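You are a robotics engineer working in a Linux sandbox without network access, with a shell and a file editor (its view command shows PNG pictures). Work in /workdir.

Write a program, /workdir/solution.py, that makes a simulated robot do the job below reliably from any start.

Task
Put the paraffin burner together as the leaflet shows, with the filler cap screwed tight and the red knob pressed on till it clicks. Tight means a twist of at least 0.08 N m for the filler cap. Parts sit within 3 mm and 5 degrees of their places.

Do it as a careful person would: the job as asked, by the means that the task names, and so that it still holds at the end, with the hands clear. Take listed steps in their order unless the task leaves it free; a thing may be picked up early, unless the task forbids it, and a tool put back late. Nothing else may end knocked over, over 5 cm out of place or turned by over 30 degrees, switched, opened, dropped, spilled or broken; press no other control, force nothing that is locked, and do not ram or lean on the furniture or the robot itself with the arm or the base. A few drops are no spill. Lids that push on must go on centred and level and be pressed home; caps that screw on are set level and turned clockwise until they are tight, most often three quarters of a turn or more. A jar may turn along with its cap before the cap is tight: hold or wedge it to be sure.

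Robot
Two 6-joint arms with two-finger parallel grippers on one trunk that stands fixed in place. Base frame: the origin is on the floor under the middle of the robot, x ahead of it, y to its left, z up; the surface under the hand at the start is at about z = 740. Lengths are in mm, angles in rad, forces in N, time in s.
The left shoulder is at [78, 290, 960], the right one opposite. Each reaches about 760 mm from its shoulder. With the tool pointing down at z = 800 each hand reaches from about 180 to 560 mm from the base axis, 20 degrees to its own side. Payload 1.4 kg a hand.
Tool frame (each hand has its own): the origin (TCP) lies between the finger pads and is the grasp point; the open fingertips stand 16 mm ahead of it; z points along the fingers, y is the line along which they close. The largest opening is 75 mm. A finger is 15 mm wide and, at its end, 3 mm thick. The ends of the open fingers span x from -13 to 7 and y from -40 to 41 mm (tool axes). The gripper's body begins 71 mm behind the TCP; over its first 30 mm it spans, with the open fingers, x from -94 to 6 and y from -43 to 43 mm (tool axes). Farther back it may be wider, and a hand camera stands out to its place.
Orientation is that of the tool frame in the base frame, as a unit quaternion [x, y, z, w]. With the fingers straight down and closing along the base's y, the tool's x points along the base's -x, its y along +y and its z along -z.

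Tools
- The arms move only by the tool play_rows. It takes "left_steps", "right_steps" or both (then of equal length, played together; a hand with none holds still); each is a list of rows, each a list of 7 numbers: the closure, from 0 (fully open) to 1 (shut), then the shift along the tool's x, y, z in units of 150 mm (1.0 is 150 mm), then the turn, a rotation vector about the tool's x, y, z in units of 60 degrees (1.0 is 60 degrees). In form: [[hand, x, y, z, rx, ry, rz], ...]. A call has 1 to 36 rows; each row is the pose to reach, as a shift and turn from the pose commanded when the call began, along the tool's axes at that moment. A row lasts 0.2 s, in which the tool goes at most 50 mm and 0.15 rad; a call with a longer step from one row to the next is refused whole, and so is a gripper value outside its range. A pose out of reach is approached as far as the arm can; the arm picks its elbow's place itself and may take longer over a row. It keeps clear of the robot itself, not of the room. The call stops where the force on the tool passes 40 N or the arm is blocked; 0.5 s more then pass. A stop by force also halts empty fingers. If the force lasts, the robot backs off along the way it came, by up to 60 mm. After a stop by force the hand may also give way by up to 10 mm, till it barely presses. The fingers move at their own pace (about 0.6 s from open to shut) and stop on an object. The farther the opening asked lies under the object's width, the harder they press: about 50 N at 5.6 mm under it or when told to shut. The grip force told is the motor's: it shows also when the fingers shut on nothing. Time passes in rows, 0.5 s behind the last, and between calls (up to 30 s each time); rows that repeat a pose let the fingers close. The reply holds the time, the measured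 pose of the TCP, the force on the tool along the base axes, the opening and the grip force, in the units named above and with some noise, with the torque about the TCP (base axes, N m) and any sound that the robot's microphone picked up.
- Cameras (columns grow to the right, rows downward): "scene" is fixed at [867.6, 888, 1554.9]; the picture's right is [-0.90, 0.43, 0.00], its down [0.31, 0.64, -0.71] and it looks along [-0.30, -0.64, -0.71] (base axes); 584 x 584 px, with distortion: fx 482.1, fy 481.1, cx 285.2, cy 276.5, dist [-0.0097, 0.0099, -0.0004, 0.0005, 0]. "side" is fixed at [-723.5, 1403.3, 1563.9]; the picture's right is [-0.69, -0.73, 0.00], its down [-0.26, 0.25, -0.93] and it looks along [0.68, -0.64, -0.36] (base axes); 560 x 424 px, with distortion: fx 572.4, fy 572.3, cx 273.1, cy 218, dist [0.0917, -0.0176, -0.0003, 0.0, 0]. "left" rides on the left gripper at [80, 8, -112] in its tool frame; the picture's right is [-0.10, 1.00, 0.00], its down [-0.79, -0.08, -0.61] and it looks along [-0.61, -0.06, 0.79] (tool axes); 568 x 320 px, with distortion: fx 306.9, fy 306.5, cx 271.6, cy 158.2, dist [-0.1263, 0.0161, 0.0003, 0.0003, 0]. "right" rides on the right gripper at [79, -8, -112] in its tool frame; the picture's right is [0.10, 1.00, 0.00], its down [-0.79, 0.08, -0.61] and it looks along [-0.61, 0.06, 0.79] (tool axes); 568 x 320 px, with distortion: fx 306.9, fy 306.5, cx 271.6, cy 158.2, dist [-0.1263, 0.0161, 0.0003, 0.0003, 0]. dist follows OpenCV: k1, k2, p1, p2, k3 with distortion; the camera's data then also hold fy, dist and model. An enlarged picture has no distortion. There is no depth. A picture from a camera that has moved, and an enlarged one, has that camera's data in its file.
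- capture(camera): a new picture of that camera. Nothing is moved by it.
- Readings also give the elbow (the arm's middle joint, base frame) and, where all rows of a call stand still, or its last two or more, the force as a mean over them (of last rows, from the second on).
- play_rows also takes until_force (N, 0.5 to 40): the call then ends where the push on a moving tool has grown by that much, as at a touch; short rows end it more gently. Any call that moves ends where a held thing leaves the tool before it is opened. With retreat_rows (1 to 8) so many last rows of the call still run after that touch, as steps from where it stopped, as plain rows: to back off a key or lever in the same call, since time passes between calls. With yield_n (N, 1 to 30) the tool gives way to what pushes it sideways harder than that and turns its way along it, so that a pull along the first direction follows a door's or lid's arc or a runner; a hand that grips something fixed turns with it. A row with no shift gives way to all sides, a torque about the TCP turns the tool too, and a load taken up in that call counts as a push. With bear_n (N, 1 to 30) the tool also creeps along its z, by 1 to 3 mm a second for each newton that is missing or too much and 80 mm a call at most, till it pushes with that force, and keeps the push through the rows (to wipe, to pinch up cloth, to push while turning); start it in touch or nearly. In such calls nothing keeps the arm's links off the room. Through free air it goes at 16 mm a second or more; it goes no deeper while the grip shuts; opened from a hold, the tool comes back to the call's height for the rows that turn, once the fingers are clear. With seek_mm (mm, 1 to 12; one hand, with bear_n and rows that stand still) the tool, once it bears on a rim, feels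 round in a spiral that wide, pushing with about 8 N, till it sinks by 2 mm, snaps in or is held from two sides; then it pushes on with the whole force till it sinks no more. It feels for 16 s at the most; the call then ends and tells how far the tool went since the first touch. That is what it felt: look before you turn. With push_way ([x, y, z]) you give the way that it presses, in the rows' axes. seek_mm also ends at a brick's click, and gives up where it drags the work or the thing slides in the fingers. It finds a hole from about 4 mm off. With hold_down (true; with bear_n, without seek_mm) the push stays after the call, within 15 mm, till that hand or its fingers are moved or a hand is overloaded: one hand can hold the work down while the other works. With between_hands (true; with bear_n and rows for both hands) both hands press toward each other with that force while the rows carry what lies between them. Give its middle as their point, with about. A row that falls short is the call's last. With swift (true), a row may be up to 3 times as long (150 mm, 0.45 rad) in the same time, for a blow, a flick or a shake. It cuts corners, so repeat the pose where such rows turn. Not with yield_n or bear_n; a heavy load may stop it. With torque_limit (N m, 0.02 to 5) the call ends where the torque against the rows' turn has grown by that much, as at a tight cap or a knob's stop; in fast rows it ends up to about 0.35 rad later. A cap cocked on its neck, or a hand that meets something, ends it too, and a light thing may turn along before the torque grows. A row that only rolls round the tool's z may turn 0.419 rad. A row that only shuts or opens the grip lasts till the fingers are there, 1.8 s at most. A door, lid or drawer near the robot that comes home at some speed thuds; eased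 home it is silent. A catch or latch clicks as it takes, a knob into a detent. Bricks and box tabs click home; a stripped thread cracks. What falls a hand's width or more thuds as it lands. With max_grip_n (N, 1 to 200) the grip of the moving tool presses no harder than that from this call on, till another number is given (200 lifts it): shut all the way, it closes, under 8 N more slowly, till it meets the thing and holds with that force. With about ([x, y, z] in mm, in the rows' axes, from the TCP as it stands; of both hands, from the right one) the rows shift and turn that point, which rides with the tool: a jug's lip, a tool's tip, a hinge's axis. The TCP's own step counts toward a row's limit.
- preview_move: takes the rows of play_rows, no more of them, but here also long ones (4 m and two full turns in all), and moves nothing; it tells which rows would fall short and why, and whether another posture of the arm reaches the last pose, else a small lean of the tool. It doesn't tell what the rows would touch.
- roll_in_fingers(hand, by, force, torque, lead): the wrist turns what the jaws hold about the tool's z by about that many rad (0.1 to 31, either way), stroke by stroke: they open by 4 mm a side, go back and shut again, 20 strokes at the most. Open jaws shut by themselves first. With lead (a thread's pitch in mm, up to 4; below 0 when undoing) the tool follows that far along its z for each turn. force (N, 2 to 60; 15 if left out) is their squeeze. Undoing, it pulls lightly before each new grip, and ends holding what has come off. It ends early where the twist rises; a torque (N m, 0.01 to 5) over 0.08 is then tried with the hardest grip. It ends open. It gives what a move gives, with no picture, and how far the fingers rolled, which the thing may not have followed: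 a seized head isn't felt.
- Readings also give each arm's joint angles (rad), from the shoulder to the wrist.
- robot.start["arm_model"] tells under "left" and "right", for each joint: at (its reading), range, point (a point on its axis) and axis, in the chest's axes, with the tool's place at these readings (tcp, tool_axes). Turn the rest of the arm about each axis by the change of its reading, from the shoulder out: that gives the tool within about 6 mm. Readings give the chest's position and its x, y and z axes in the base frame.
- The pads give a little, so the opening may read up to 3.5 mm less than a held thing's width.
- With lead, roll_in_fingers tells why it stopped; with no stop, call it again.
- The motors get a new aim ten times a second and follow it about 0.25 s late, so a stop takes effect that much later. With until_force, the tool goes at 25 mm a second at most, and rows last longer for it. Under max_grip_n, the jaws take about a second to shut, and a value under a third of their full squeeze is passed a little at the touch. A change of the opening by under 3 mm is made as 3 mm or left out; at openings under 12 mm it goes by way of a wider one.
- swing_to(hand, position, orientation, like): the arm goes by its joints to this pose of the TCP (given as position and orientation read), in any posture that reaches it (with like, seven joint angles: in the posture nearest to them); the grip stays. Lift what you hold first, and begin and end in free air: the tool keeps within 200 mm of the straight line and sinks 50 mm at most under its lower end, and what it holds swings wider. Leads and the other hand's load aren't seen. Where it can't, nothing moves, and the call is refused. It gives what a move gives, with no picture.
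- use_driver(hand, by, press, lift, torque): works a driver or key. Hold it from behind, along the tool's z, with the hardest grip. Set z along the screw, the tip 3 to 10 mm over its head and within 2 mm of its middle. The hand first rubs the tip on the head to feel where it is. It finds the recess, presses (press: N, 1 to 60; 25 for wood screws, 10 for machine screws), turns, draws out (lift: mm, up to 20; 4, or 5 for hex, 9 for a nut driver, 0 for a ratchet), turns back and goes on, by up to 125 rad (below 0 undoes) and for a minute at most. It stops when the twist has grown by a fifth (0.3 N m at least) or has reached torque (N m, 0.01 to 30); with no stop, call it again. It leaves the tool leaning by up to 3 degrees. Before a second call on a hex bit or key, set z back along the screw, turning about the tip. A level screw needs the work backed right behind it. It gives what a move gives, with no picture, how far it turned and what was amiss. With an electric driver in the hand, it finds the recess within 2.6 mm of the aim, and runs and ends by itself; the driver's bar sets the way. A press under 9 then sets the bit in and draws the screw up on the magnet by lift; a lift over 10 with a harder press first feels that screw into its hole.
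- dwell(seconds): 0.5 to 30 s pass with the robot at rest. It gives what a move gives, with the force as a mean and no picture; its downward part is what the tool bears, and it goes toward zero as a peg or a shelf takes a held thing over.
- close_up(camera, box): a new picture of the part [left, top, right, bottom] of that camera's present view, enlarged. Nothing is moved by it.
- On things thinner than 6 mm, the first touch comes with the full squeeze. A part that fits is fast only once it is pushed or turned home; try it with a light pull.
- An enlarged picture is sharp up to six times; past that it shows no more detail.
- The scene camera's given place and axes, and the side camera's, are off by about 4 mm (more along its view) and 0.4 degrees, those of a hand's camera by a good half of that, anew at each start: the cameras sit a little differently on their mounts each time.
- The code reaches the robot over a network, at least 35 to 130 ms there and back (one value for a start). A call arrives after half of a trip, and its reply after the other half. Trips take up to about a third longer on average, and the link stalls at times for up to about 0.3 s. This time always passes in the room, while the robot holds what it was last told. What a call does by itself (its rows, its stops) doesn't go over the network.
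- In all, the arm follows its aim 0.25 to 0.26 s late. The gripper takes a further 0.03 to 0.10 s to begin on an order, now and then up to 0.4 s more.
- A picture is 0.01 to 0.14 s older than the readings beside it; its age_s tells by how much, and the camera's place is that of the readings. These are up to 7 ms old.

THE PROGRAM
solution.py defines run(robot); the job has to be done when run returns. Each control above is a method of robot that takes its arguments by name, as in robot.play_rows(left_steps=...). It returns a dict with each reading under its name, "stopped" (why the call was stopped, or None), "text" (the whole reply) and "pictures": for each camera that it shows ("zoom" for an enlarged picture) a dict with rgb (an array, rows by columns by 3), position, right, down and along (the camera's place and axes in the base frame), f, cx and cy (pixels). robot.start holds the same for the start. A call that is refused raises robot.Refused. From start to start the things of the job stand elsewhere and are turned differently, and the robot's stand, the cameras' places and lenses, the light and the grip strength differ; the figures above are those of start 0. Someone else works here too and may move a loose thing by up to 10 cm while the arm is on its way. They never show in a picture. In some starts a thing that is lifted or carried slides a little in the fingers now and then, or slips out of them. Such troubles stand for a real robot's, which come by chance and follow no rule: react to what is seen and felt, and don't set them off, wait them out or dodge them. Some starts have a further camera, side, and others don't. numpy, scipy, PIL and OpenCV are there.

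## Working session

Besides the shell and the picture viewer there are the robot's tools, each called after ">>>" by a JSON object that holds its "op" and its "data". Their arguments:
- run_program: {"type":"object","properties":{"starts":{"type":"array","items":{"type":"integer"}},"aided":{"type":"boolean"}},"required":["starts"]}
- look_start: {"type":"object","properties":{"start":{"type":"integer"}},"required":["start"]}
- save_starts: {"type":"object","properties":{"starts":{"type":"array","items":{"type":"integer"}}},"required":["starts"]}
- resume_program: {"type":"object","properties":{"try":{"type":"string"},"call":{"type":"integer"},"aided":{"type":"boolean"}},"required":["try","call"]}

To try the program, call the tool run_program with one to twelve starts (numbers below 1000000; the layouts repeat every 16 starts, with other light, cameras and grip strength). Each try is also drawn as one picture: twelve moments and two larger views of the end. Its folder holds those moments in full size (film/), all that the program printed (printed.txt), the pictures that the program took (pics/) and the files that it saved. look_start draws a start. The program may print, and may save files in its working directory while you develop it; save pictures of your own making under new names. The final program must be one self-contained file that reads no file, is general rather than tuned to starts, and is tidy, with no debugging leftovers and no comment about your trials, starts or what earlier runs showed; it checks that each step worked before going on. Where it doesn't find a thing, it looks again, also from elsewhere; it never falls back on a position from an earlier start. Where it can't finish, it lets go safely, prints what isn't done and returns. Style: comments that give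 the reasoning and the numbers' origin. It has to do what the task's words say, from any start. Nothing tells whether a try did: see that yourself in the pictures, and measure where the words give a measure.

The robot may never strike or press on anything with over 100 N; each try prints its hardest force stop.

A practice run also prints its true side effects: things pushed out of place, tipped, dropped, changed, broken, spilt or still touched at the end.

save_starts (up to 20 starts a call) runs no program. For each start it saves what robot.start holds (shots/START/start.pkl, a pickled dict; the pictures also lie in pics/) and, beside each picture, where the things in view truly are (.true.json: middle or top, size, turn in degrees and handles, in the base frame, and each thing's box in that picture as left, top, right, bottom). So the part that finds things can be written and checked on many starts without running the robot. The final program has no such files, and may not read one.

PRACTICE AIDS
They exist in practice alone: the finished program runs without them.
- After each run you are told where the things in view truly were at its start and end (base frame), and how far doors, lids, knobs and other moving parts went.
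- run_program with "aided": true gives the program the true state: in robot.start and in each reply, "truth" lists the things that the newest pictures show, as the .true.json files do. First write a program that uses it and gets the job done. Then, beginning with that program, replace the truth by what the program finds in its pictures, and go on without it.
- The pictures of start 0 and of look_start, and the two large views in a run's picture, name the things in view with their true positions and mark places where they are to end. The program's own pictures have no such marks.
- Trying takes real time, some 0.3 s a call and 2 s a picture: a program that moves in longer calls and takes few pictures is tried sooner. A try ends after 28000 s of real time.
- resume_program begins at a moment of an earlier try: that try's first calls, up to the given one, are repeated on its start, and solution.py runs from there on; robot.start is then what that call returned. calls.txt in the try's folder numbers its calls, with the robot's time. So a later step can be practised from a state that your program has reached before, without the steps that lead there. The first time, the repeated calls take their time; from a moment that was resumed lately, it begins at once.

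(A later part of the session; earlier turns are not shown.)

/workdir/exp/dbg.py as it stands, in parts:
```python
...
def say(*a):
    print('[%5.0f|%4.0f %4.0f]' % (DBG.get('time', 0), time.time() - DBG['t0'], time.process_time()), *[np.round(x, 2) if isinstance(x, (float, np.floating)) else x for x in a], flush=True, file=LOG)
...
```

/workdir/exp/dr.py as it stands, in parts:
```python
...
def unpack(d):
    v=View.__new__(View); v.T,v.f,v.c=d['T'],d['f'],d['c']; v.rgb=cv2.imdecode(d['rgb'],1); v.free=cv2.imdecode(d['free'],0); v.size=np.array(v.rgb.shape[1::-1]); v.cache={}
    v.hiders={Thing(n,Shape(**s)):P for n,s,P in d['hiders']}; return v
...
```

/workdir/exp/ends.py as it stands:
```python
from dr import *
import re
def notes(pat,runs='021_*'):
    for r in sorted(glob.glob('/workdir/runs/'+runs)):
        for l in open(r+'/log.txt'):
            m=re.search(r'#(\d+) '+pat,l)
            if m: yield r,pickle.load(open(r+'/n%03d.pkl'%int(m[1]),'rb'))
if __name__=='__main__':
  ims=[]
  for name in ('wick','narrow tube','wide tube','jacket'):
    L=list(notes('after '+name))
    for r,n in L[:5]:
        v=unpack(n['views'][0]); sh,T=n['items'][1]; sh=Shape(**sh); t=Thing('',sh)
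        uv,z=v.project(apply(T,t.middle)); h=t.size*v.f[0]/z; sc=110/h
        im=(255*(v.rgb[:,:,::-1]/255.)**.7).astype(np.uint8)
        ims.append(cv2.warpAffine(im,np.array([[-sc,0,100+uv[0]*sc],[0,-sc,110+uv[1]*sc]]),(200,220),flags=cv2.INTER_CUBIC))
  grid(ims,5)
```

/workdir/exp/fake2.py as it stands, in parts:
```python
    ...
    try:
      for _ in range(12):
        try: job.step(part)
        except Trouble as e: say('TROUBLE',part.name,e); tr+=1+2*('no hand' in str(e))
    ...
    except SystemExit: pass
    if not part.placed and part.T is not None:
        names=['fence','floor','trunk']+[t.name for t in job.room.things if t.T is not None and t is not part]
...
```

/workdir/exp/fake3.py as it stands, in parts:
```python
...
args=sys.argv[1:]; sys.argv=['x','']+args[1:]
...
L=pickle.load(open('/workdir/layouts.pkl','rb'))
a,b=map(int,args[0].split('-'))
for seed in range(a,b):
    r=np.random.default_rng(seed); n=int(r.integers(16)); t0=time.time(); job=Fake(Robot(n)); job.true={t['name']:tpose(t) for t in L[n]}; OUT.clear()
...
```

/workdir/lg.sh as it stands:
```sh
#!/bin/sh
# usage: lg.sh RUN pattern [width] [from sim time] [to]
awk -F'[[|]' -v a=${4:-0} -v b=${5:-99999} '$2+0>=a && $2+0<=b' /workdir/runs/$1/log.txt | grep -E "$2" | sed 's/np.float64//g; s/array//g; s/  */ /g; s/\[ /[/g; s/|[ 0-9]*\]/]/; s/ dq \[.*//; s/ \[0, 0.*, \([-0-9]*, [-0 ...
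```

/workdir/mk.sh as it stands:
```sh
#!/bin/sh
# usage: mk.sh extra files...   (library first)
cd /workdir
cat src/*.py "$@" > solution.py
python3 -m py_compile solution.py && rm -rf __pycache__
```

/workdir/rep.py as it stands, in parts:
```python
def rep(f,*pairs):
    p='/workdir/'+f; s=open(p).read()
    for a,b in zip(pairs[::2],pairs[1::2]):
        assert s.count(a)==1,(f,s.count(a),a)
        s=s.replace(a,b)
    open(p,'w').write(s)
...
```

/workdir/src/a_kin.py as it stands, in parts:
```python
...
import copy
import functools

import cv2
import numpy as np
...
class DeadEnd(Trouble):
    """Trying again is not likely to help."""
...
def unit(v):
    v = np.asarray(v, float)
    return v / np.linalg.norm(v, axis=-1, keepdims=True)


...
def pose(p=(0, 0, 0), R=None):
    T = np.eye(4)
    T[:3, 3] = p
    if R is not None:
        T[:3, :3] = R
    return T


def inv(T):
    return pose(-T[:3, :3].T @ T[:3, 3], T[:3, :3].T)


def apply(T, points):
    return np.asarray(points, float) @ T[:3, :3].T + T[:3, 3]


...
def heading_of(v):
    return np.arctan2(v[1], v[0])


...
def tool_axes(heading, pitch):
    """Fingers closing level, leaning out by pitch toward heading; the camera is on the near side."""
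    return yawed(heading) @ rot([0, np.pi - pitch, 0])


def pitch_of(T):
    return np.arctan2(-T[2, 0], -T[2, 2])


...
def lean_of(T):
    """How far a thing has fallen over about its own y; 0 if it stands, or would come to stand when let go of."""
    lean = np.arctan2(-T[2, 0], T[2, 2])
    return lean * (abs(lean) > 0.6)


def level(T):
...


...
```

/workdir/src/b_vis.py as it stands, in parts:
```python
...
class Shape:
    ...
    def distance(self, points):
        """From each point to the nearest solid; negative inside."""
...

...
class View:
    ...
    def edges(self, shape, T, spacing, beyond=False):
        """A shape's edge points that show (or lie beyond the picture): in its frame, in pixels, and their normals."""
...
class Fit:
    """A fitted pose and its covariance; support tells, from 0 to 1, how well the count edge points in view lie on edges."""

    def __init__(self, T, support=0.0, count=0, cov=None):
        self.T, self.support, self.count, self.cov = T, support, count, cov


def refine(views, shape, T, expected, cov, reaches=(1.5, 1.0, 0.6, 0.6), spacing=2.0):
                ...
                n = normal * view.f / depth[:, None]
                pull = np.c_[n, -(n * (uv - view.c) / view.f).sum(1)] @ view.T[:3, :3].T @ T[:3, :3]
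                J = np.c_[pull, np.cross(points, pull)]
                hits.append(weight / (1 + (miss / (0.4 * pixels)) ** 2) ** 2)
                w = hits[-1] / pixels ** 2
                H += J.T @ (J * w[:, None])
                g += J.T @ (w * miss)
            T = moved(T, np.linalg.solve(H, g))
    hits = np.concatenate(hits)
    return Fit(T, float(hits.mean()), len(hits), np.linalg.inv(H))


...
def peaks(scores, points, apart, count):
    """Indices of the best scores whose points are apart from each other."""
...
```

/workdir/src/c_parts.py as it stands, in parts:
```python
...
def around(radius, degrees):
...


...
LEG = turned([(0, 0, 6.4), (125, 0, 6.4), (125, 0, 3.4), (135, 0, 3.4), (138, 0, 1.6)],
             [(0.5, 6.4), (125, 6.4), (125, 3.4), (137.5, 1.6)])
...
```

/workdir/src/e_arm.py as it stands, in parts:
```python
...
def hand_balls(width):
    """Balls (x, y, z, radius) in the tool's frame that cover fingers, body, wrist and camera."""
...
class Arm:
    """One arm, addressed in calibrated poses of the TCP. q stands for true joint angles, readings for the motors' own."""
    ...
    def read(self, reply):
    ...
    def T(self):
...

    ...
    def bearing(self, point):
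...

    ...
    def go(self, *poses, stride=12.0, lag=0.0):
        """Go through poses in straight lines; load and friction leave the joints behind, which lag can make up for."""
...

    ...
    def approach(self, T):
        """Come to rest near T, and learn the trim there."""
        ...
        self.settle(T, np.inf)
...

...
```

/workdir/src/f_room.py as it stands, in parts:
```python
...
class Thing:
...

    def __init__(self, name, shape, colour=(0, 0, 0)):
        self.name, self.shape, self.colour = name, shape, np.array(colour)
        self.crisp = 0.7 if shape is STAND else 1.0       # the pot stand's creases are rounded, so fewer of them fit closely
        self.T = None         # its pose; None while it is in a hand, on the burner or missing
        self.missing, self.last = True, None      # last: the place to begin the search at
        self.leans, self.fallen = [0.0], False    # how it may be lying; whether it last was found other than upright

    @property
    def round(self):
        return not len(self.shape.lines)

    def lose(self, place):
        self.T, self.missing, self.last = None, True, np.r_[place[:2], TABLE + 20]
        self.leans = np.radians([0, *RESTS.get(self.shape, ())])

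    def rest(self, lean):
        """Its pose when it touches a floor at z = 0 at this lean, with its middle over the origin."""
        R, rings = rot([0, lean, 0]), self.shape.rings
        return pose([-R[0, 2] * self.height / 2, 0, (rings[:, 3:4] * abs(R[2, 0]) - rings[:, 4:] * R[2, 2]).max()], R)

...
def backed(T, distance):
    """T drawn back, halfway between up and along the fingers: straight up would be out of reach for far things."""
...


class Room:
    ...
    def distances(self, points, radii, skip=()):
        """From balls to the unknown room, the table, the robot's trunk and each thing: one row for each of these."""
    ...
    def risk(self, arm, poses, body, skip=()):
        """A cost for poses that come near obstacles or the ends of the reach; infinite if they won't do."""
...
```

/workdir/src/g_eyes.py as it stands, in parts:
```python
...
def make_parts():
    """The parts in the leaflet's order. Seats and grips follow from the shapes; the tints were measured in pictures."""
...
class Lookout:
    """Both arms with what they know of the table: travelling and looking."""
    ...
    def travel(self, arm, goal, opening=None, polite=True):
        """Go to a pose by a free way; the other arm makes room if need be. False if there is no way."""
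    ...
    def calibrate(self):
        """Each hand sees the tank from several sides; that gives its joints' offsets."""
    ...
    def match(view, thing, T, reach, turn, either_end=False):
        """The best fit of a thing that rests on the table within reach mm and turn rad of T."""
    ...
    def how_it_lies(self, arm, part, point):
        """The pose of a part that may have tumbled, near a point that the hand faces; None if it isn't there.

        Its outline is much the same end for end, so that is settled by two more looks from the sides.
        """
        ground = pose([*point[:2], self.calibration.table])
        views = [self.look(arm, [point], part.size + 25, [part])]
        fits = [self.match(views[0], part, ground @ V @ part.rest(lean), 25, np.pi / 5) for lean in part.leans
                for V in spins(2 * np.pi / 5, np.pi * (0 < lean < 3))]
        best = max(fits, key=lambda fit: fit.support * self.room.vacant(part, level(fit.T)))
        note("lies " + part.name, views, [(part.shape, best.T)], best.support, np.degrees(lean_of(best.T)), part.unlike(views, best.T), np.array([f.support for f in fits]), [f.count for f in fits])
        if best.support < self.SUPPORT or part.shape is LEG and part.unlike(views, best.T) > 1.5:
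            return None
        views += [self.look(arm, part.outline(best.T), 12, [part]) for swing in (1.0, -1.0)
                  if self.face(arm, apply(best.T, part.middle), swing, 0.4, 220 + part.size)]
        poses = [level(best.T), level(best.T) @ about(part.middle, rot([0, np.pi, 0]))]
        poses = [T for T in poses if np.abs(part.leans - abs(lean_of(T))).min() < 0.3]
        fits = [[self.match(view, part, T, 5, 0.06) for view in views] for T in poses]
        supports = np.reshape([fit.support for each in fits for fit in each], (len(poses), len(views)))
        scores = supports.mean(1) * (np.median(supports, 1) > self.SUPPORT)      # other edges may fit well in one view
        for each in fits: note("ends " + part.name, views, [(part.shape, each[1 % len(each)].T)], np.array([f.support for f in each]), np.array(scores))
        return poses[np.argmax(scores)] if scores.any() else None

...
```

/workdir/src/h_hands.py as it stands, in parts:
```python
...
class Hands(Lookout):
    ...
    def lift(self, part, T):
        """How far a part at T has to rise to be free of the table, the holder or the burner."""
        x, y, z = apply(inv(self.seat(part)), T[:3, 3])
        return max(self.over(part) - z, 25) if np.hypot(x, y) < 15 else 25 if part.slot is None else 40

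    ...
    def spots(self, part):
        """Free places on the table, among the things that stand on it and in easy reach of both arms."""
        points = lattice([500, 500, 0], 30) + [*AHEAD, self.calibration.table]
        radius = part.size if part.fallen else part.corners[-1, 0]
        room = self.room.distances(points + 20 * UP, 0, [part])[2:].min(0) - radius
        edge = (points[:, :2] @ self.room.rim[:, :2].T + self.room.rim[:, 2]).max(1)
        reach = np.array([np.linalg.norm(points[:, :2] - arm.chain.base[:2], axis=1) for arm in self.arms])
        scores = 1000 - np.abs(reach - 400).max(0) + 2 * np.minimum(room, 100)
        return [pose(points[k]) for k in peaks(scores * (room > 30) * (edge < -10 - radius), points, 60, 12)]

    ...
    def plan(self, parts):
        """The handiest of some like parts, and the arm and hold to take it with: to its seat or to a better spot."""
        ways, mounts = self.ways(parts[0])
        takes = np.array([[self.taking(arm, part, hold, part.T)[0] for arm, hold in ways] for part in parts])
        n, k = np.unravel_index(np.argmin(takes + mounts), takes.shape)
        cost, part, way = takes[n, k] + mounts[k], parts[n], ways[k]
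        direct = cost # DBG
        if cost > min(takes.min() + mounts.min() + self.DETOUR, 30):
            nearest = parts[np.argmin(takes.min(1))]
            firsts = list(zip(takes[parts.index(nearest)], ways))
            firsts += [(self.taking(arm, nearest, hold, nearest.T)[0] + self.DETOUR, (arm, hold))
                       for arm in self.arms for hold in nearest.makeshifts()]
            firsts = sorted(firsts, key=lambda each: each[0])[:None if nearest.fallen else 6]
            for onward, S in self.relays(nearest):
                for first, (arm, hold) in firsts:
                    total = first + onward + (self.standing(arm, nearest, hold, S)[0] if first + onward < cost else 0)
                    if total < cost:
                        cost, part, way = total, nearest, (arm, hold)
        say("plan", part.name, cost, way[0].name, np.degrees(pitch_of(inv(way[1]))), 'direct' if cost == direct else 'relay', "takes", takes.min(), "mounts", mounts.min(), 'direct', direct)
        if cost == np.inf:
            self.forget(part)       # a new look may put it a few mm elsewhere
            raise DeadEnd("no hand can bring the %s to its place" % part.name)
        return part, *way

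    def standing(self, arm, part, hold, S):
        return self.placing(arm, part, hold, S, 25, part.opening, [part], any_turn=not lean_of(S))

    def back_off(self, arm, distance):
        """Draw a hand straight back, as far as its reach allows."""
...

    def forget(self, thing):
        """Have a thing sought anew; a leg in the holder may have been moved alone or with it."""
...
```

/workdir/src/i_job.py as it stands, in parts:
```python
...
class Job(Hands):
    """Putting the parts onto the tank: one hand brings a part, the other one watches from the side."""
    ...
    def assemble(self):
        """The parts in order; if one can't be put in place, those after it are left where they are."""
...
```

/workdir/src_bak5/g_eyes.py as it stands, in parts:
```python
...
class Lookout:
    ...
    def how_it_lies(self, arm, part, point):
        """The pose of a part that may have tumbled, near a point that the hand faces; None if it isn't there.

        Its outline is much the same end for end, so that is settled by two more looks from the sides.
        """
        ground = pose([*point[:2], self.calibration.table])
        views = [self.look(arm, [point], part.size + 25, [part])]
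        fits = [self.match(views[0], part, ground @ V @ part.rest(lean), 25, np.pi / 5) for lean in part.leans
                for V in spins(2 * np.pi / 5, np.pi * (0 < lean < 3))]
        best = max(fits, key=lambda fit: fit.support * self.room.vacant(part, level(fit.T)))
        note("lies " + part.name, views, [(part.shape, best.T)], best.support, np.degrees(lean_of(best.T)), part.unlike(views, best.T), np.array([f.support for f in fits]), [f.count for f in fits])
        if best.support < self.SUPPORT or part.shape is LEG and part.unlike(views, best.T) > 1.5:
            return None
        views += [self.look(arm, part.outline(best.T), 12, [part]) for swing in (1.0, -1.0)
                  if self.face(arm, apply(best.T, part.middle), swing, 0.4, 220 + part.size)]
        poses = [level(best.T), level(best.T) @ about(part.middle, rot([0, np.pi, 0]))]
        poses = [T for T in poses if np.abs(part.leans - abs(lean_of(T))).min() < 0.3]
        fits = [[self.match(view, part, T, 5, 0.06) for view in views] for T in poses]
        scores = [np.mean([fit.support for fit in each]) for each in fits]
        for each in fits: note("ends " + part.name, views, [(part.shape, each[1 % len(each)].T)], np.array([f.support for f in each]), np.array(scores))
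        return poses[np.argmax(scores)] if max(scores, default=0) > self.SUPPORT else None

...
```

View /workdir/v/a.png

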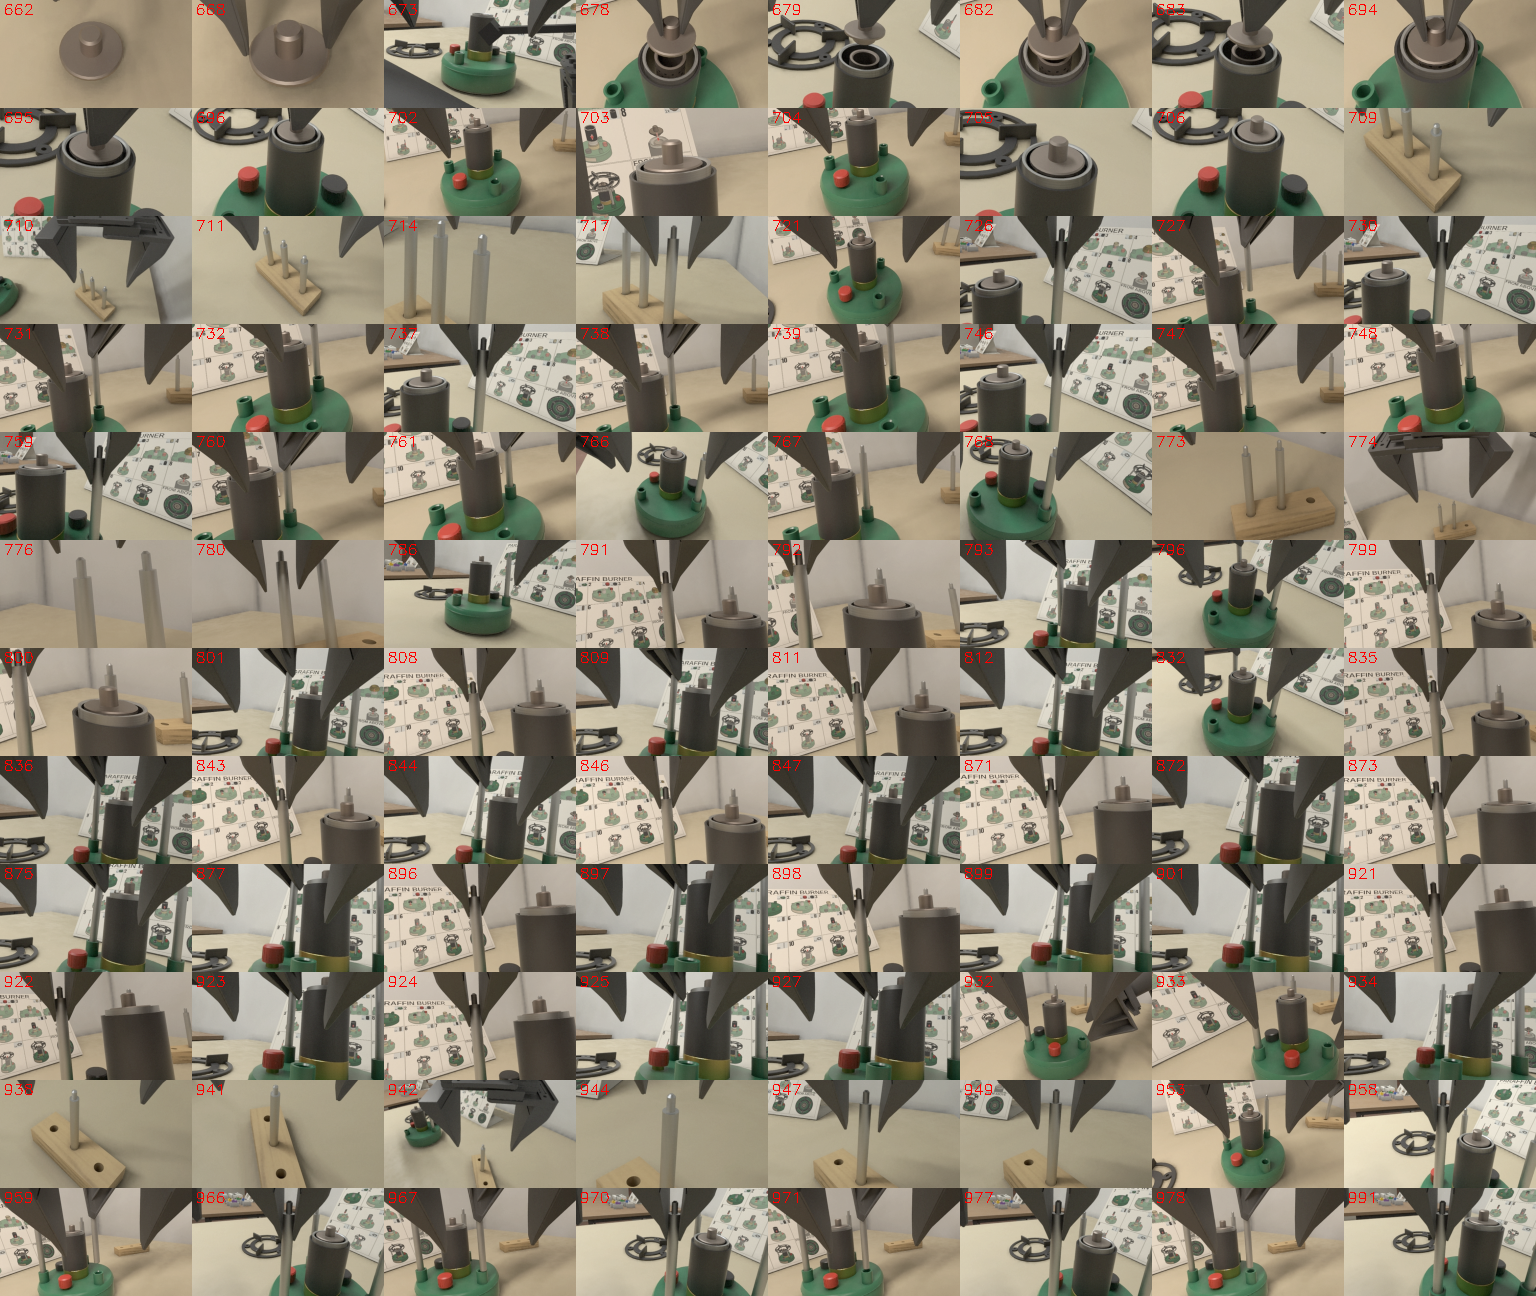

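```bash
cd /workdir && cat > exp/e14.py <<'E'

# practice only: legs alone, watching the holder
def run(robot):
    job = Job(robot)
    job.calibrate()
    job.search()
    def tr(tag, arm):
        t = robot.capture(camera='scene').get('truth', []) + robot.capture(camera=arm.name).get('truth', [])
        h = [(x['centre'], x['yaw'], x.get('tilt')) for x in t if x['name'] == 'leg holder'][:1]
        l = sorted([(x['centre'], x.get('tilt')) for x in t if x['name'] == 'burner leg'], key=lambda x: np.linalg.norm(arm.T[:3, 3] - x[0]))[:1]
        say('HOLDER', tag, h, 'leg', l, 'tool', arm.T[:3, 3], np.degrees(pitch_of(arm.T)))
    play = Arm.play
    state = dict(n=0)
    def logged(self, commands, **o):
        if 'max_grip_n' in o: tr('before', self); state['n'] = 3; state['arm'] = self
        ok = play(self, commands, **o)
        if state['n'] and state['arm'] is self: tr(['', 'travel', 'lift', 'grip'][state['n']], self); state['n'] -= 1
        return ok
    Arm.play = logged
    job.parts = job.legs
    job.calibrate = lambda: None
    search = job.search
    job.assemble()
E
./mk.sh exp/dbg.py exp/e14.py
```

```text
(no output)
```

>>> {"op": "run_program", "data": {"starts": [164,160], "aided": true}}

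```text
start 164: the program ran to its end; ended at 691 s after 281 calls; force stops 0; side effects: none; picture: runs/029_start164/film.png
truly, at the start (base frame, mm): paraffin burner tank middle [454.0, 192.0, 791.0], turned 94.0 degrees; burner wick middle [277.0, 138.0, 762.0], turned -116.0 degrees; burner collar middle [656.0, 152.0, 758.0], turned -77.0 degrees; narrow flame tube middle [463.0, 42.0, 773.0], turned 163.0 degrees; wide flame tube middle [598.0, 242.0, 780.0], turned -106.0 degrees; burner jacket middle [646.0, -56.0, 780.0], turned -71.0 degrees; flame spreader middle [306.0, -86.0, 754.0], turned 123.0 degrees; burner leg middle [567.0, -169.0, 819.0], turned -123.0 degrees; burner leg middle [540.0, -211.0, 819.0], turned -123.0 degrees; burner leg middle [513.0, -253.0, 819.0], turned -123.0 degrees; pot stand middle [477.0, 500.0, 753.0], turned 77.0 degrees; filler cap middle [316.0, 231.0, 749.0], turned -26.0 degrees; wick knob middle [403.0, 358.0, 749.0], turned 175.0 degrees; leg holder middle [540.0, -211.0, 756.0], turned -123.0 degrees
truly, at the end (base frame, mm): paraffin burner tank middle [454.0, 192.0, 791.0], turned 94.0 degrees; burner wick middle [277.0, 138.0, 762.0], turned -116.0 degrees; burner collar middle [656.0, 152.0, 758.0], turned -77.0 degrees; narrow flame tube middle [463.0, 42.0, 773.0], turned 163.0 degrees; wide flame tube middle [598.0, 242.0, 780.0], turned -106.0 degrees; burner jacket middle [646.0, -56.0, 780.0], turned -71.0 degrees; flame spreader middle [306.0, -86.0, 754.0], turned 123.0 degrees; burner leg middle [486.0, 259.0, 864.0], turned -86.0 degrees; burner leg middle [380.0, 187.0, 864.0], turned -74.0 degrees; burner leg middle [496.0, 131.0, 864.0], turned -82.0 degrees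; pot stand middle [477.0, 500.0, 753.0], turned 77.0 degrees; filler cap middle [316.0, 231.0, 749.0], turned -26.0 degrees; wick knob middle [403.0, 358.0, 749.0], turned 175.0 degrees; leg holder middle [535.0, -210.0, 756.0], turned -122.0 degrees

start 160: the program ran to its end; ended at 741 s after 313 calls; force stops 0; side effects: none; picture: runs/029_start160/film.png
truly, at the start (base frame, mm): paraffin burner tank middle [503.0, 240.0, 791.0], turned -175.0 degrees; burner wick middle [573.0, 100.0, 762.0], turned 11.0 degrees; burner collar middle [400.0, -119.0, 758.0], turned 132.0 degrees; narrow flame tube middle [581.0, -155.0, 773.0], turned 54.0 degrees; wide flame tube middle [327.0, 272.0, 780.0], turned 156.0 degrees; burner jacket middle [669.0, -188.0, 780.0], turned 52.0 degrees; flame spreader middle [482.0, -100.0, 754.0], turned 180.0 degrees; burner leg middle [346.0, -232.0, 819.0], turned -83.0 degrees; burner leg middle [352.0, -282.0, 819.0], turned -83.0 degrees; burner leg middle [358.0, -331.0, 819.0], turned -83.0 degrees; pot stand middle [608.0, 523.0, 753.0], turned 64.0 degrees; filler cap middle [439.0, 0.0, 749.0], turned -118.0 degrees; wick knob middle [341.0, 196.0, 749.0], turned -36.0 degrees; leg holder middle [352.0, -282.0, 756.0], turned -83.0 degrees
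truly, at the end (base frame, mm): paraffin burner tank middle [503.0, 240.0, 791.0], turned -175.0 degrees; burner wick middle [573.0, 100.0, 762.0], turned 11.0 degrees; burner collar middle [400.0, -119.0, 758.0], turned 132.0 degrees; narrow flame tube middle [581.0, -155.0, 773.0], turned 54.0 degrees; wide flame tube middle [327.0, 272.0, 780.0], turned 156.0 degrees; burner jacket middle [669.0, -188.0, 780.0], turned 52.0 degrees; flame spreader middle [482.0, -100.0, 754.0], turned 180.0 degrees; burner leg middle [562.0, 283.0, 864.0], turned -22.0 degrees; burner leg middle [510.0, 166.0, 864.0], turned -35.0 degrees; burner leg middle [436.0, 271.0, 864.0], turned -22.0 degrees; pot stand middle [608.0, 523.0, 753.0], turned 64.0 degrees; filler cap middle [439.0, 0.0, 749.0], turned -118.0 degrees; wick knob middle [341.0, 196.0, 749.0], turned -36.0 degrees; burner leaflet middle [766.0, 127.0, 873.0], turned -78.0 degrees; leg holder middle [351.0, -275.0, 756.0], turned -83.0 degrees
```

```bash
cd /workdir && for s in 164 160; do echo == $s; ./lg.sh 029_start$s "HOLDER|TROUBLE|plan|width" 200; done
```

```text
== 164
[282] plan leg 3.54 right 44.0 direct takes 1.17 mounts 0.43 direct 3.54
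[327] HOLDER before [([540.0, -211.0, 756.0], -123.0, 0)] leg [([513.0, -253.0, 819.0], 0)] tool [509.47 -256.79 853.93] 43.82
[329] HOLDER grip [([540.0, -211.0, 756.0], -123.0, 0)] leg [([513.0, -253.0, 820.0], 0)] tool [509.53 -257.05 854.15] 43.83
[329] width 11.9 34.5 [0.4 -0.23 -0.31 0. 0.17 -0.04]
[332] HOLDER lift [([539.0, -211.0, 756.0], -123.0, 0)] leg [([509.0, -254.0, 851.0], 1)] tool [506.18 -256.7 886.19] 42.97
[354] HOLDER travel [([539.0, -211.0, 756.0], -123.0, 0)] leg [([495.0, 126.0, 909.0], 1)] tool [492.42 121.99 946.47] 44.21
[434] plan leg 6.38 left 60.0 direct takes 1.15 mounts 0.27 direct 6.38
[469] HOLDER before [([539.0, -211.0, 756.0], -123.0, 0)] leg [([567.0, -169.0, 819.0], 0)] tool [560.72 -169.59 860.77] 60.03
[471] HOLDER grip [([539.0, -211.0, 756.0], -123.0, 0)] leg [([567.0, -170.0, 820.0], 0)] tool [561.12 -170.45 861.3 ] 59.98
[471] width 11.9 32.9 [-0.18 0.32 -0.86 0.08 0.02 -0.15]
[474] HOLDER lift [([537.0, -210.0, 756.0], -122.0, 0)] leg [([565.0, -167.0, 849.0], 1)] tool [559.22 -168.38 890.29] 58.61
[499] HOLDER travel [([537.0, -210.0, 756.0], -122.0, 0)] leg [([483.0, 257.0, 902.0], 1)] tool [477.16 256.55 939.56] 58.65
[564] plan leg 2.77 right 36.0 direct takes 1.11 mounts 0.11 direct 2.77
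[594] HOLDER before [([537.0, -210.0, 756.0], -122.0, 0)] leg [([537.0, -210.0, 819.0], 0)] tool [529.01 -216.4 858.81] 36.12
[596] HOLDER grip [([537.0, -210.0, 756.0], -122.0, 0)] leg [([537.0, -210.0, 820.0], 0)] tool [529.08 -216.26 859.13] 36.16
[596] width 11.9 34.6 [-0.83 -0.64 -1.42 0.04 -0.16 0.11]
[599] HOLDER lift [([535.0, -210.0, 756.0], -122.0, 0)] leg [([533.0, -211.0, 852.0], 1)] tool [525.67 -217.11 891.83] 35.07
[622] HOLDER travel [] leg [([380.0, 183.0, 908.0], 1)] tool [375.45 178.43 948.13] 35.98
== 160
[278] plan leg 2.84 left 36.0 direct takes 0.94 mounts 0.62 direct 2.84
[337] HOLDER before [([352.0, -282.0, 756.0], -83.0, 0)] leg [([346.0, -232.0, 819.0], 0)] tool [354.29 -224.54 866.62] 36.05
[339] HOLDER grip [([352.0, -281.0, 756.0], -83.0, 0)] leg [([347.0, -231.0, 820.0], 1)] tool [354.73 -224.98 867.48] 36.21
[339] width 11.9 39.5 [-2.23 0.15 -0.68 0. -0.21 0.1 ]
[341] HOLDER lift [([352.0, -281.0, 756.0], -83.0, 0)] leg [([347.0, -231.0, 858.0], 1)] tool [354.24 -224.9 905.78] 36.04
[358] HOLDER travel [([352.0, -281.0, 756.0], -83.0, 0)] leg [([344.0, 251.0, 924.0], 10)] tool [348.84 259.15 963.69] 25.3
[444] plan leg 4.37 left 52.0 direct takes 0.91 mounts 0.43 direct 4.37
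[510] HOLDER before [([352.0, -281.0, 756.0], -83.0, 0)] leg [([352.0, -281.0, 819.0], 0)] tool [359.31 -272.72 867.38] 52.26
[512] HOLDER grip [([352.0, -281.0, 756.0], -83.0, 0)] leg [([352.0, -282.0, 820.0], 1)] tool [359.37 -273.03 867.34] 52.47
[512] width 11.9 38.8 [-2.22 -0.64 -0.38 0.24 -0.47 -0.06]
[514] HOLDER lift [([352.0, -279.0, 756.0], -83.0, 0)] leg [([350.0, -278.0, 846.0], 1)] tool [358.54 -269.71 895.26] 50.81
[530] HOLDER travel [([352.0, -279.0, 756.0], -83.0, 0)] leg [([336.0, 252.0, 926.0], 25)] tool [349.1 258.67 963. ] 25.68
[591] plan leg 6.31 left 60.0 direct takes 1.01 mounts 0.11 direct 6.31
[626] HOLDER before [([352.0, -279.0, 756.0], -83.0, 0)] leg [([358.0, -329.0, 819.0], 0)] tool [365.95 -319.79 867.15] 59.98
[628] HOLDER grip [([352.0, -279.0, 756.0], -83.0, 0)] leg [([359.0, -329.0, 820.0], 0)] tool [367.15 -319.8 868.01] 60.07
[628] width 11.9 38.3 [-1.92 2.24 -1.67 0.13 -0.07 -0.33]
[630] HOLDER lift [([351.0, -275.0, 756.0], -83.0, 0)] leg [([357.0, -326.0, 844.0], 1)] tool [366.51 -317.52 894.92] 58.81
[647] HOLDER travel [([351.0, -275.0, 756.0], -83.0, 0)] leg [([333.0, 253.0, 929.0], 33)] tool [349.75 258.37 964.16] 25.73
```

```bash
cd /workdir && python3 - <<'E'
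from rep import *
rep('src/h_hands.py', '''        """How far a part at T has to rise to be free of the table, the holder or the burner."""''',
'''        """How far a part at T has to rise to be free of the table, the holder or the burner; the arm trails by up to 15 mm."""''',
'25 if part.slot is None else 40', '25 if part.slot is None else 60')
rep('src/b_vis.py', '''    """A fitted pose and its covariance; support tells, from 0 to 1, how well the count edge points in view lie on edges."""

    def __init__(self, T, support=0.0, count=0, cov=None):
        self.T, self.support, self.count, self.cov = T, support, count, cov
''', '''    """A fitted pose and its covariance.

    support tells, from 0 to 1, how well the count edge points in view lie on edges; weakest tells the same for the
    direction in which they do so least.
    """

    def __init__(self, T, support=0.0, count=0, cov=None, weakest=0.0):
        self.T, self.support, self.count, self.cov, self.weakest = T, support, count, cov, weakest
''',
'''    hits = np.concatenate(hits)
    return Fit(T, float(hits.mean()), len(hits), np.linalg.inv(H))''',
'''    hits, normals = np.concatenate(hits), np.vstack([each[3] for each in found])
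    shares = np.cos(heading_of(normals.T) - np.arange(8)[:, None] * np.pi / 8) ** 16
    return Fit(T, float(hits.mean()), len(hits), np.linalg.inv(H), (shares @ hits / (shares.sum(1) + 1)).min())''')
E
cat > exp/weak.py <<'E'
from ends import *
parts={p.name:p for p in make_parts()}
for r,n in notes('ends ','02[1-7]_*'):
    sup,sc=n['rest'][:2]
    part=parts[n['tag'][5:]]; T=level(n['items'][0][1])
    if len(sc)>1 and abs(np.mean(sup)-max(sc))>abs(np.mean(sup)-min(sc)) and part.name!='wick': continue
    f=[Lookout.match(unpack(v),part,T,5,.06) for v in n['views']]
    print(r[-11:].replace('_start',':'),part.name[:6],int(np.degrees(lean_of(T))),' '.join('%02d/%02d'%(100*x.support,100*x.weakest) for x in f),flush=True)
E
cd exp && OMP_NUM_THREADS=1 timeout 550 python3 weak.py | sort -k2,2 | awk '{printf "%s | ", $0} END {print ""}'
```

```text
023:60 collar 0 60/45 65/61 63/50 | 023:61 collar 0 58/48 67/58 62/56 | 023:62 collar 0 56/44 60/53 23/16 | 023:63 collar 0 52/44 61/55 59/47 | 25:133 collar 0 62/54 67/63 67/56 | 25:137 collar 0 58/46 60/47 57/52 | 26:151 collar 0 62/54 64/57 62/54 | 023:60 filler 0 49/40 60/45 67/58 | 023:61 filler 179 58/39 71/63 67/58 | 023:61 filler 89 66/34 72/50 68/53 | 023:62 filler 179 59/49 72/62 64/59 | 023:62 filler 179 61/44 69/53 68/62 | 023:63 filler 0 59/43 67/58 67/46 | 26:138 filler 0 50/26 55/38 58/49 | 023:60 jacket 0 66/46 64/48 67/57 | 023:61 jacket 0 60/44 81/70 61/50 | 023:62 jacket 0 58/42 60/52 61/56 | 023:63 jacket 0 60/44 60/52 65/57 | 023:60 knob 85 52/24 63/52 72/20 | 023:61 knob 89 64/24 78/68 62/18 | 023:62 knob 0 55/45 74/65 64/46 | 023:63 knob 0 56/27 76/57 64/53 | 023:60 leg 0 48/01 12/06 24/04 | 023:60 leg 89 35/00 | 023:60 leg 90 84/00 | 023:61 leg -89 32/01 07/01 08/02 | 023:61 leg -90 44/00 32/00 42/00 |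 023:61 leg 89 44/00 18/01 45/02 | 023:62 leg 0 61/02 09/06 06/01 | 023:62 leg 0 64/08 24/03 09/03 | 023:62 leg 90 38/00 30/00 32/02 | 023:62 leg 90 82/24 80/02 18/16 | 023:63 leg 0 00/00 63/20 62/00 | 023:63 leg 0 33/02 24/04 23/01 | 023:63 leg 0 59/02 23/05 05/03 | 023:63 leg 0 86/00 56/02 52/00 | 023:63 leg 87 45/17 44/06 43/12 | 023:63 leg 90 48/00 44/00 41/00 | 023:63 leg 91 49/10 51/18 55/00 | 024:56 leg -90 55/00 18/00 17/02 | 024:56 leg 89 48/00 | 024:56 leg 89 48/00 16/03 44/00 | 024:56 leg 89 51/00 41/03 45/00 | 024:56 leg 89 57/00 12/01 23/01 | 024:56 leg 89 92/00 41/00 40/00 | 024:56 leg 90 48/00 17/03 45/01 | 024:56 leg 90 48/19 38/00 46/16 | 024:56 leg 90 49/00 | 024:56 leg 90 49/00 46/00 40/00 | 024:56 leg 90 57/01 34/00 25/01 | 024:56 leg 90 59/00 14/00 22/04 | 024:56 leg 90 62/00 37/04 22/01 | 024:58 leg -88 69/10 78/28 75/15 | 024:58 leg 90 54/00 | 024:59 leg -87 70/32 70/15 43/02 | 024:59 leg 89 52/00 | 024:59 leg 89 68/00 32/01 53/00 | 024:59 leg 90 81/00 | 024:62 leg 0 28/00 10/01 05/00 | 024:62 leg 0 66/00 08/01 04/00 | 024:62 leg 89 53/00 30/07 25/01 | 024:62 leg 89 53/00 47/00 47/01 | 024:62 leg 89 53/01 54/02 40/00 | 024:62 leg 89 54/00 39/01 27/00 | 024:62 leg 89 59/00 51/01 40/00 | 024:62 leg 90 45/00 49/00 09/01 | 024:62 leg 90 60/00 26/01 51/07 | 024:62 leg 90 62/00 27/00 20/00 | 024:62 leg 90 71/00 76/09 76/05 | 024:62 leg 91 59/05 69/17 40/03 | 027:77 leg -90 48/02 18/03 06/01 | 027:77 leg 88 46/05 41/06 43/11 | 027:77 leg 89 51/01 35/02 05/00 | 027:78 leg -89 74/00 61/00 25/00 | 027:78 leg 90 73/24 44/01 46/01 | 027:78 leg 90 79/20 80/24 85/43 | 027:78 leg 90 83/00 64/00 24/00 | 027:79 leg 89 44/00 46/00 41/00 | 027:79 leg 90 52/19 79/23 69/12 | 023:60 narrow 0 69/50 69/61 59/51 | 023:61 narrow -89 72/27 78/67 64/59 | 023:62 narrow 89 84/70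 74/52 67/55 | 023:63 narrow 90 81/63 75/60 72/61 | 023:60 spread 131 62/53 68/42 76/67 | 023:61 spread 0 70/48 85/75 77/64 | 023:62 spread 45 80/65 81/48 16/08 | 023:63 spread 0 62/46 80/72 72/58 | 26:149 spread 0 70/52 80/69 77/58 | 023:60 wick -89 57/02 05/02 05/03 | 023:60 wick -89 63/56 63/55 56/37 | 023:60 wick 90 46/33 41/33 39/14 | 023:60 wick 90 57/04 05/02 05/02 | 023:61 wick -179 43/30 42/29 39/28 | 023:61 wick 0 62/53 58/48 53/43 | 023:62 wick 0 62/55 58/46 47/40 | 023:62 wick 179 42/27 40/29 35/25 | 023:63 wick -179 67/60 78/65 66/57 | 023:63 wick 0 54/42 59/43 53/42 | 26:144 wick -89 21/00 11/04 09/02 | 26:144 wick -89 46/04 11/04 16/03 | 26:144 wick -89 50/02 05/02 06/00 | 26:144 wick -90 60/30 71/63 50/31 | 26:144 wick 88 70/23 53/29 39/17 | 26:144 wick 90 21/00 14/03 09/02 | 26:144 wick 90 41/03 07/03 06/00 | 26:144 wick 90 49/03 16/03 12/03 | 26:146 wick 0 56/43 50/41 46/39 | 26:146 wick 179 37/26 37/29 36/29 | 023:60 wide t 0 56/44 56/50 58/39 | 023:61 wide t 0 63/57 63/52 63/50 | 023:62 wide t 0 67/56 67/57 65/52 | 023:63 wide t 89 49/38 49/45 48/40 | 
```

```bash
cd /workdir && python3 - <<'E'
from rep import *
rep('src/g_eyes.py',
'''        supports = np.reshape([fit.support for each in fits for fit in each], (len(poses), len(views)))
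        scores = supports.mean(1) * (np.median(supports, 1) > self.SUPPORT)      # other edges may fit well in one view
''', '''        # A mere straight edge can fit well, but only in one direction. A leg has little more, with its small ends.
        least = 0.04 if part.shape is LEG else 0.15
        scores = [np.mean([fit.support for fit in each]) * (np.mean([fit.weakest for fit in each]) > least) for each in fits]
''',
'if scores.any() else None', 'if max(scores, default=0) > self.SUPPORT else None')
rep('src/f_room.py', '''    @property
    def rim(self):
        """The sides of the ground that is known to be table: all that things have been seen to stand on."""
        return ConvexHull(np.vstack(self.footprints)).equations
''', '''    def inland(self, points):
        """How far points are inside the ground that is known to be table: all that things have been seen to stand on."""
        sides = ConvexHull(np.vstack(self.footprints)).equations
        return -(points[..., :2] @ sides[:, :2].T + sides[:, 2]).max(-1)
''')
rep('src/h_hands.py',
'''        edge = (points[:, :2] @ self.room.rim[:, :2].T + self.room.rim[:, 2]).max(1)
''', '',
'''        return [pose(points[k]) for k in peaks(scores * (room > 30) * (edge < -10 - radius), points, 60, 12)]''',
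'''        scores *= (room > 30) & (self.room.inland(points) > 10 + radius)
        return [pose(points[k]) for k in peaks(scores, points, 60, 12)]''',
'''            self.forget(part)       # a new look may put it a few mm elsewhere
            raise DeadEnd("no hand can bring the %s to its place" % part.name)
''', '''            pushed = part.slot is None and self.nudge(part)
            self.forget(part)       # even if not pushed, a new look may put it a few mm elsewhere
            raise (Trouble if pushed else DeadEnd)("no hand could take the %s where it was" % part.name)
''',
'''    def standing(self, arm, part, hold, S):
''', '''    def shoves(self, part):
        """Shifts along the table that give a part more room or bring it into easier reach, each after its gain."""
        outline, middle = part.outline(part.T), apply(part.T, part.middle)

        def room(shift):
            return self.room.distances(outline + shift, 0, [part])[2:].min()

        def merit(shift):
            return min(room(shift), 90) - 0.5 * min(abs(np.hypot(*(middle + shift - arm.chain.base)[:2]) - 380) for arm in self.arms)
        shifts = [np.r_[around(length, angle), 0] for length in (50, 100, 150) for angle in range(0, 360, 20)]
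        return [(merit(shift) - merit(0), shift) for shift in shifts if merit(shift) > merit(0) and self.room.inland(middle + shift) > 30
                and min(map(room, np.linspace(0.1 * shift, shift, 10))) > min(room(0) - 1, 4)]

    def nudge(self, part):
        """Push a part that no hand can take toward open ground, with the shut fingertips; False if that can't be done."""
        middle, body, choices = apply(part.T, part.middle), hand_balls(0), []
        for (gain, shift), arm, swing, pitch in itertools.product(self.shoves(part), self.arms, (0, 0.6, -0.6), (0, 0.35, 0.7, 1.0)):
            R = tool_axes(arm.bearing(middle) + swing, pitch)
            G = pose([*middle[:2], self.calibration.table + 6], R) @ pose([-5, 0, -16])      # the tips' lowest corner 6 mm up
            while (part.shape.distance(apply(inv(part.T) @ G, body[:, :3])) - body[:, 3]).min() < 8:
                G = pose(-4 * unit(shift)) @ G
            way = [pose(share * (shift + 10 * unit(shift))) @ G for share in np.linspace(0, 1, 5)]
            cost = self.room.risk(arm, [G, backed(G, 25), backed(G, 55)], body) + 3 * pitch - gain / 5
            if cost < np.inf:
                choices.append((cost + self.room.risk(arm, way + [backed(way[-1], 55)], body, [part]), arm, way))
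        for cost, arm, way in sorted(choices, key=lambda choice: choice[0])[:3]:
            if cost < np.inf and self.travel(arm, backed(way[0], 55), 0):
                say("nudge", arm.name, cost, np.degrees(pitch_of(way[0])), (way[-1] - way[0])[:2, 3])
                arm.approach(backed(way[0], 20))
                arm.go(*way, lag=arm.trim, stride=4)
                self.back_off(arm, 55)
                part.T = way[-1] @ inv(way[0]) @ part.T
                return True
        return False

    def standing(self, arm, part, hold, S):
''')
rep('src/a_kin.py', 'import functools\n', 'import functools\nimport itertools\n')
E
python3 - <<'E'
s=open('/workdir/exp/fake2.py').read()
s=s.replace("a,b=map(int,args[0].split('-'))\nfor seed in range(a,b):","for seed in map(int,args[0].split(',')):")
i=s.index("    try:\n      for _ in range(12):"); j=s.index("    if not part.placed and part.T")
s=s[:i]+'''    job.forget=lambda p:None
    for _ in range(4):
        try: job.plan([part]); part.placed=True; break
        except DeadEnd: break
        except Trouble: OUT.append(' nudged to %s'%apply(part.T,part.middle)[:2].astype(int))
'''+s[j:]
open('/workdir/exp/fake3.py','w').write(s)
E
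S=$(grep FAILED /tmp/f3.txt | cut -d' ' -f1); A=$(echo "$S" | awk 'NR%2' | paste -sd,); B=$(echo "$S" | awk 'NR%2==0' | paste -sd,); echo $A $B > /tmp/seeds; export OMP_NUM_THREADS=1; (timeout 570 python3 exp/fake3.py $A > /tmp/f4a.txt 2>&1 & timeout 570 python3 exp/fake3.py $B > /tmp/f4b.txt 2>&1; wait); cat /tmp/f4a.txt /tmp/f4b.txt | sed 's/|inf l-25//g' | cut -c1-200
```

```text
10 L12 leg 90 [ 493 -121] FAILED 3s   nudged to [438 -26]  [][(605, 21), (469, -45)]
17 L11 jacket 90 [591 -64] FAILED 5s   nudged to [ 561 -116]  [('leaflet', 42), ('leg holder', 32), ('leg', 40), ('leg', 41), ('leg', 41)][(645, 47), (581, -10)]
34 L1 filler cap 90 [426 104] ok 27s   nudged to [370 84] |67.8 l100 (direct inf)
39 L15 jacket 90 [628  37] FAILED 3s   [('tank', 38)][(626, -49), (661, 74)]
53 L12 leg 90 [582  -1] FAILED 4s   nudged to [432 -56]  [('tank', 40), ('holder', 40)][(603, -89), (602, 30)]
63 L7 leg 90 [510  12] FAILED 5s   nudged to [426 -57]  [][(534, 31), (548, -36)]
72 L15 jacket 90 [ 744 -121] FAILED 3s   [('leaflet', 20)][(803, -36), (706, -82)]
85 L11 leg 90 [421 190] ok 6s   nudged to [402 298] |23.9 l 76 (direct inf)
95 L7 spreader 132 [686 127] FAILED 5s   [('tank', 13), ('leaflet', 18)][(650, 7), (758, -42)]
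113 L4 collar 90 [621  23] ok 7s   nudged to [651 75] |71.0 l128 (direct inf)
115 L10 wide tube 90 [201 264] FAILED 6s   [('trunk', 19)][(145, 77), (581, -13)]
125 L7 narrow tube 90 [588 -56] ok 9s   nudged to [ 598 -115]  nudged to [ 518 -254] |70.8 r112 (direct inf)
131 L7 leg 90 [473 -48] FAILED 3s   nudged to [417 -69]  [][(541, 35), (484, -35)]
134 L12 wick 180 [ 574 -112] ok 18s   nudged to [ 585 -171]  nudged to [ 525 -171] |97.7 l-132 (direct inf)
136 L15 narrow tube 90 [658 -82] FAILED 6s   [('leaflet', 42), ('jacket', 16)][(710, 78), (636, 25)]
143 L14 knob 90 [419 212] ok 17s   nudged to [449 160] |74.9 l108 (direct inf)
161 L15 spreader 132 [567  78] ok 24s   nudged to [623 58]  nudged to [500 -44] |68.0 r144 (direct inf)
167 L12 wick 90 [595  40] ok 13s   nudged to [539 19]  nudged to [416 122] |20.6 l-40 (direct inf)
175 L11 leg 90 [566   9] FAILED 7s   nudged to [415 63]  nudged to [312 101]  [][(583, -36), (593, 82)]
213 L2 narrow tube 90 [627 200] FAILED 4s   [('tank', 13), ('leaflet', 10)][(576, 4), (757, -46)]
217 L11 leg 90 [425 136] ok 4s   nudged to [436 77] |72.8 l 96 (direct inf)
13 L14 wick 180 [641 270] FAILED 8s   [('tank', 16), ('leaflet', 15)][(582, 39), (814, -8)]
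25 L8 collar 90 [ 683 -373] FAILED 5s   [('narrow tube', 40)][(917, -63), (627, 76)]
37 L2 narrow tube 90 [464 148] ok 8s   nudged to [407 169] |67.1 l-76 (direct inf)
50 L12 jacket 90 [601  37] FAILED 3s   [('tank', 0), ('leaflet', 53)][(602, 79), (638, 21)]
59 L12 narrow tube 90 [670  92] FAILED 3s   [('tank', 33), ('leaflet', 0)][(645, 76), (726, 25)]
68 L7 wick 90 [ 673 -100] ok 4s   nudged to [618 -5] |69.4 r140 (direct inf)
76 L9 leg 90 [617 157] ok 6s   nudged to [663 118]  nudged to [503 118] |73.6 l-96 (direct inf)
86 L15 leg 90 [ 559 -108] ok 5s   nudged to [504 -13] |26.2 r 76 (direct inf)
105 L4 jacket 90 [574 186] FAILED 11s   nudged to [564 127]  nudged to [619 222]  [('tank', 37), ('leaflet', 51)][(527, 86), (708, 30)]
114 L2 narrow tube 90 [550 -69] ok 7s   nudged to [ 561 -128] |23.8 r-48 (direct inf)
119 L6 leg 90 [534 151] ok 5s   nudged to [374 151] |24.4 l 80 (direct inf)
130 L11 leg 90 [401  97] FAILED 5s   nudged to [355 58]  [('tank', 40)][(397, 23), (524, -56)]
132 L13 knob 90 [420 176] ok 20s   nudged to [447 334] |30.7 l-68 (direct inf)
135 L7 collar 122 [561 -93] FAILED 15s   nudged to [439 8]  nudged to [420 117]  nudged to [448 274]  nudged to [437 333][('wide tube', 40), ('pot stand', 40)][(638, -75), (542, 44)]
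141 L6 leg 90 [666  -1] FAILED 2s   [('leaflet', 44), ('holder', 22), ('leg', 52)][(677, -68), (676, 59)]
153 L11 leg 90 [532  83] FAILED 6s   nudged to [372 83]  nudged to [326 44]  [('holder', 54)][(519, 7), (608, -56)]
163 L7 leg 90 [539 -85] FAILED 8s   nudged to [417 17]  nudged to [445 174]  nudged to [434 233]  nudged to [424 174][('tank', 40)][(615, -72), (525, 44)]
171 L12 jacket 90 [562   7] FAILED 15s   nudged to [608 -30]  nudged to [597 -89]  nudged to [ 587 -149]  nudged to [ 531 -128][('leaflet', 45), ('leg holder', 15), ('leg', 39), ('leg', 41), ('leg', 4
182 L12 jacket 90 [577  13] FAILED 9s   nudged to [623 -25]  nudged to [593 26]  [('tank', 17), ('spreader', 53)][(591, 58), (604, -1)]
214 L0 wide tube 90 [395 302] ok 6s   nudged to [406 362] |35.7 l-64 (direct inf)
219 L2 leg 90 [397 -98] ok 4s   nudged to [317 39] |24.9 l 76 (direct inf)
```

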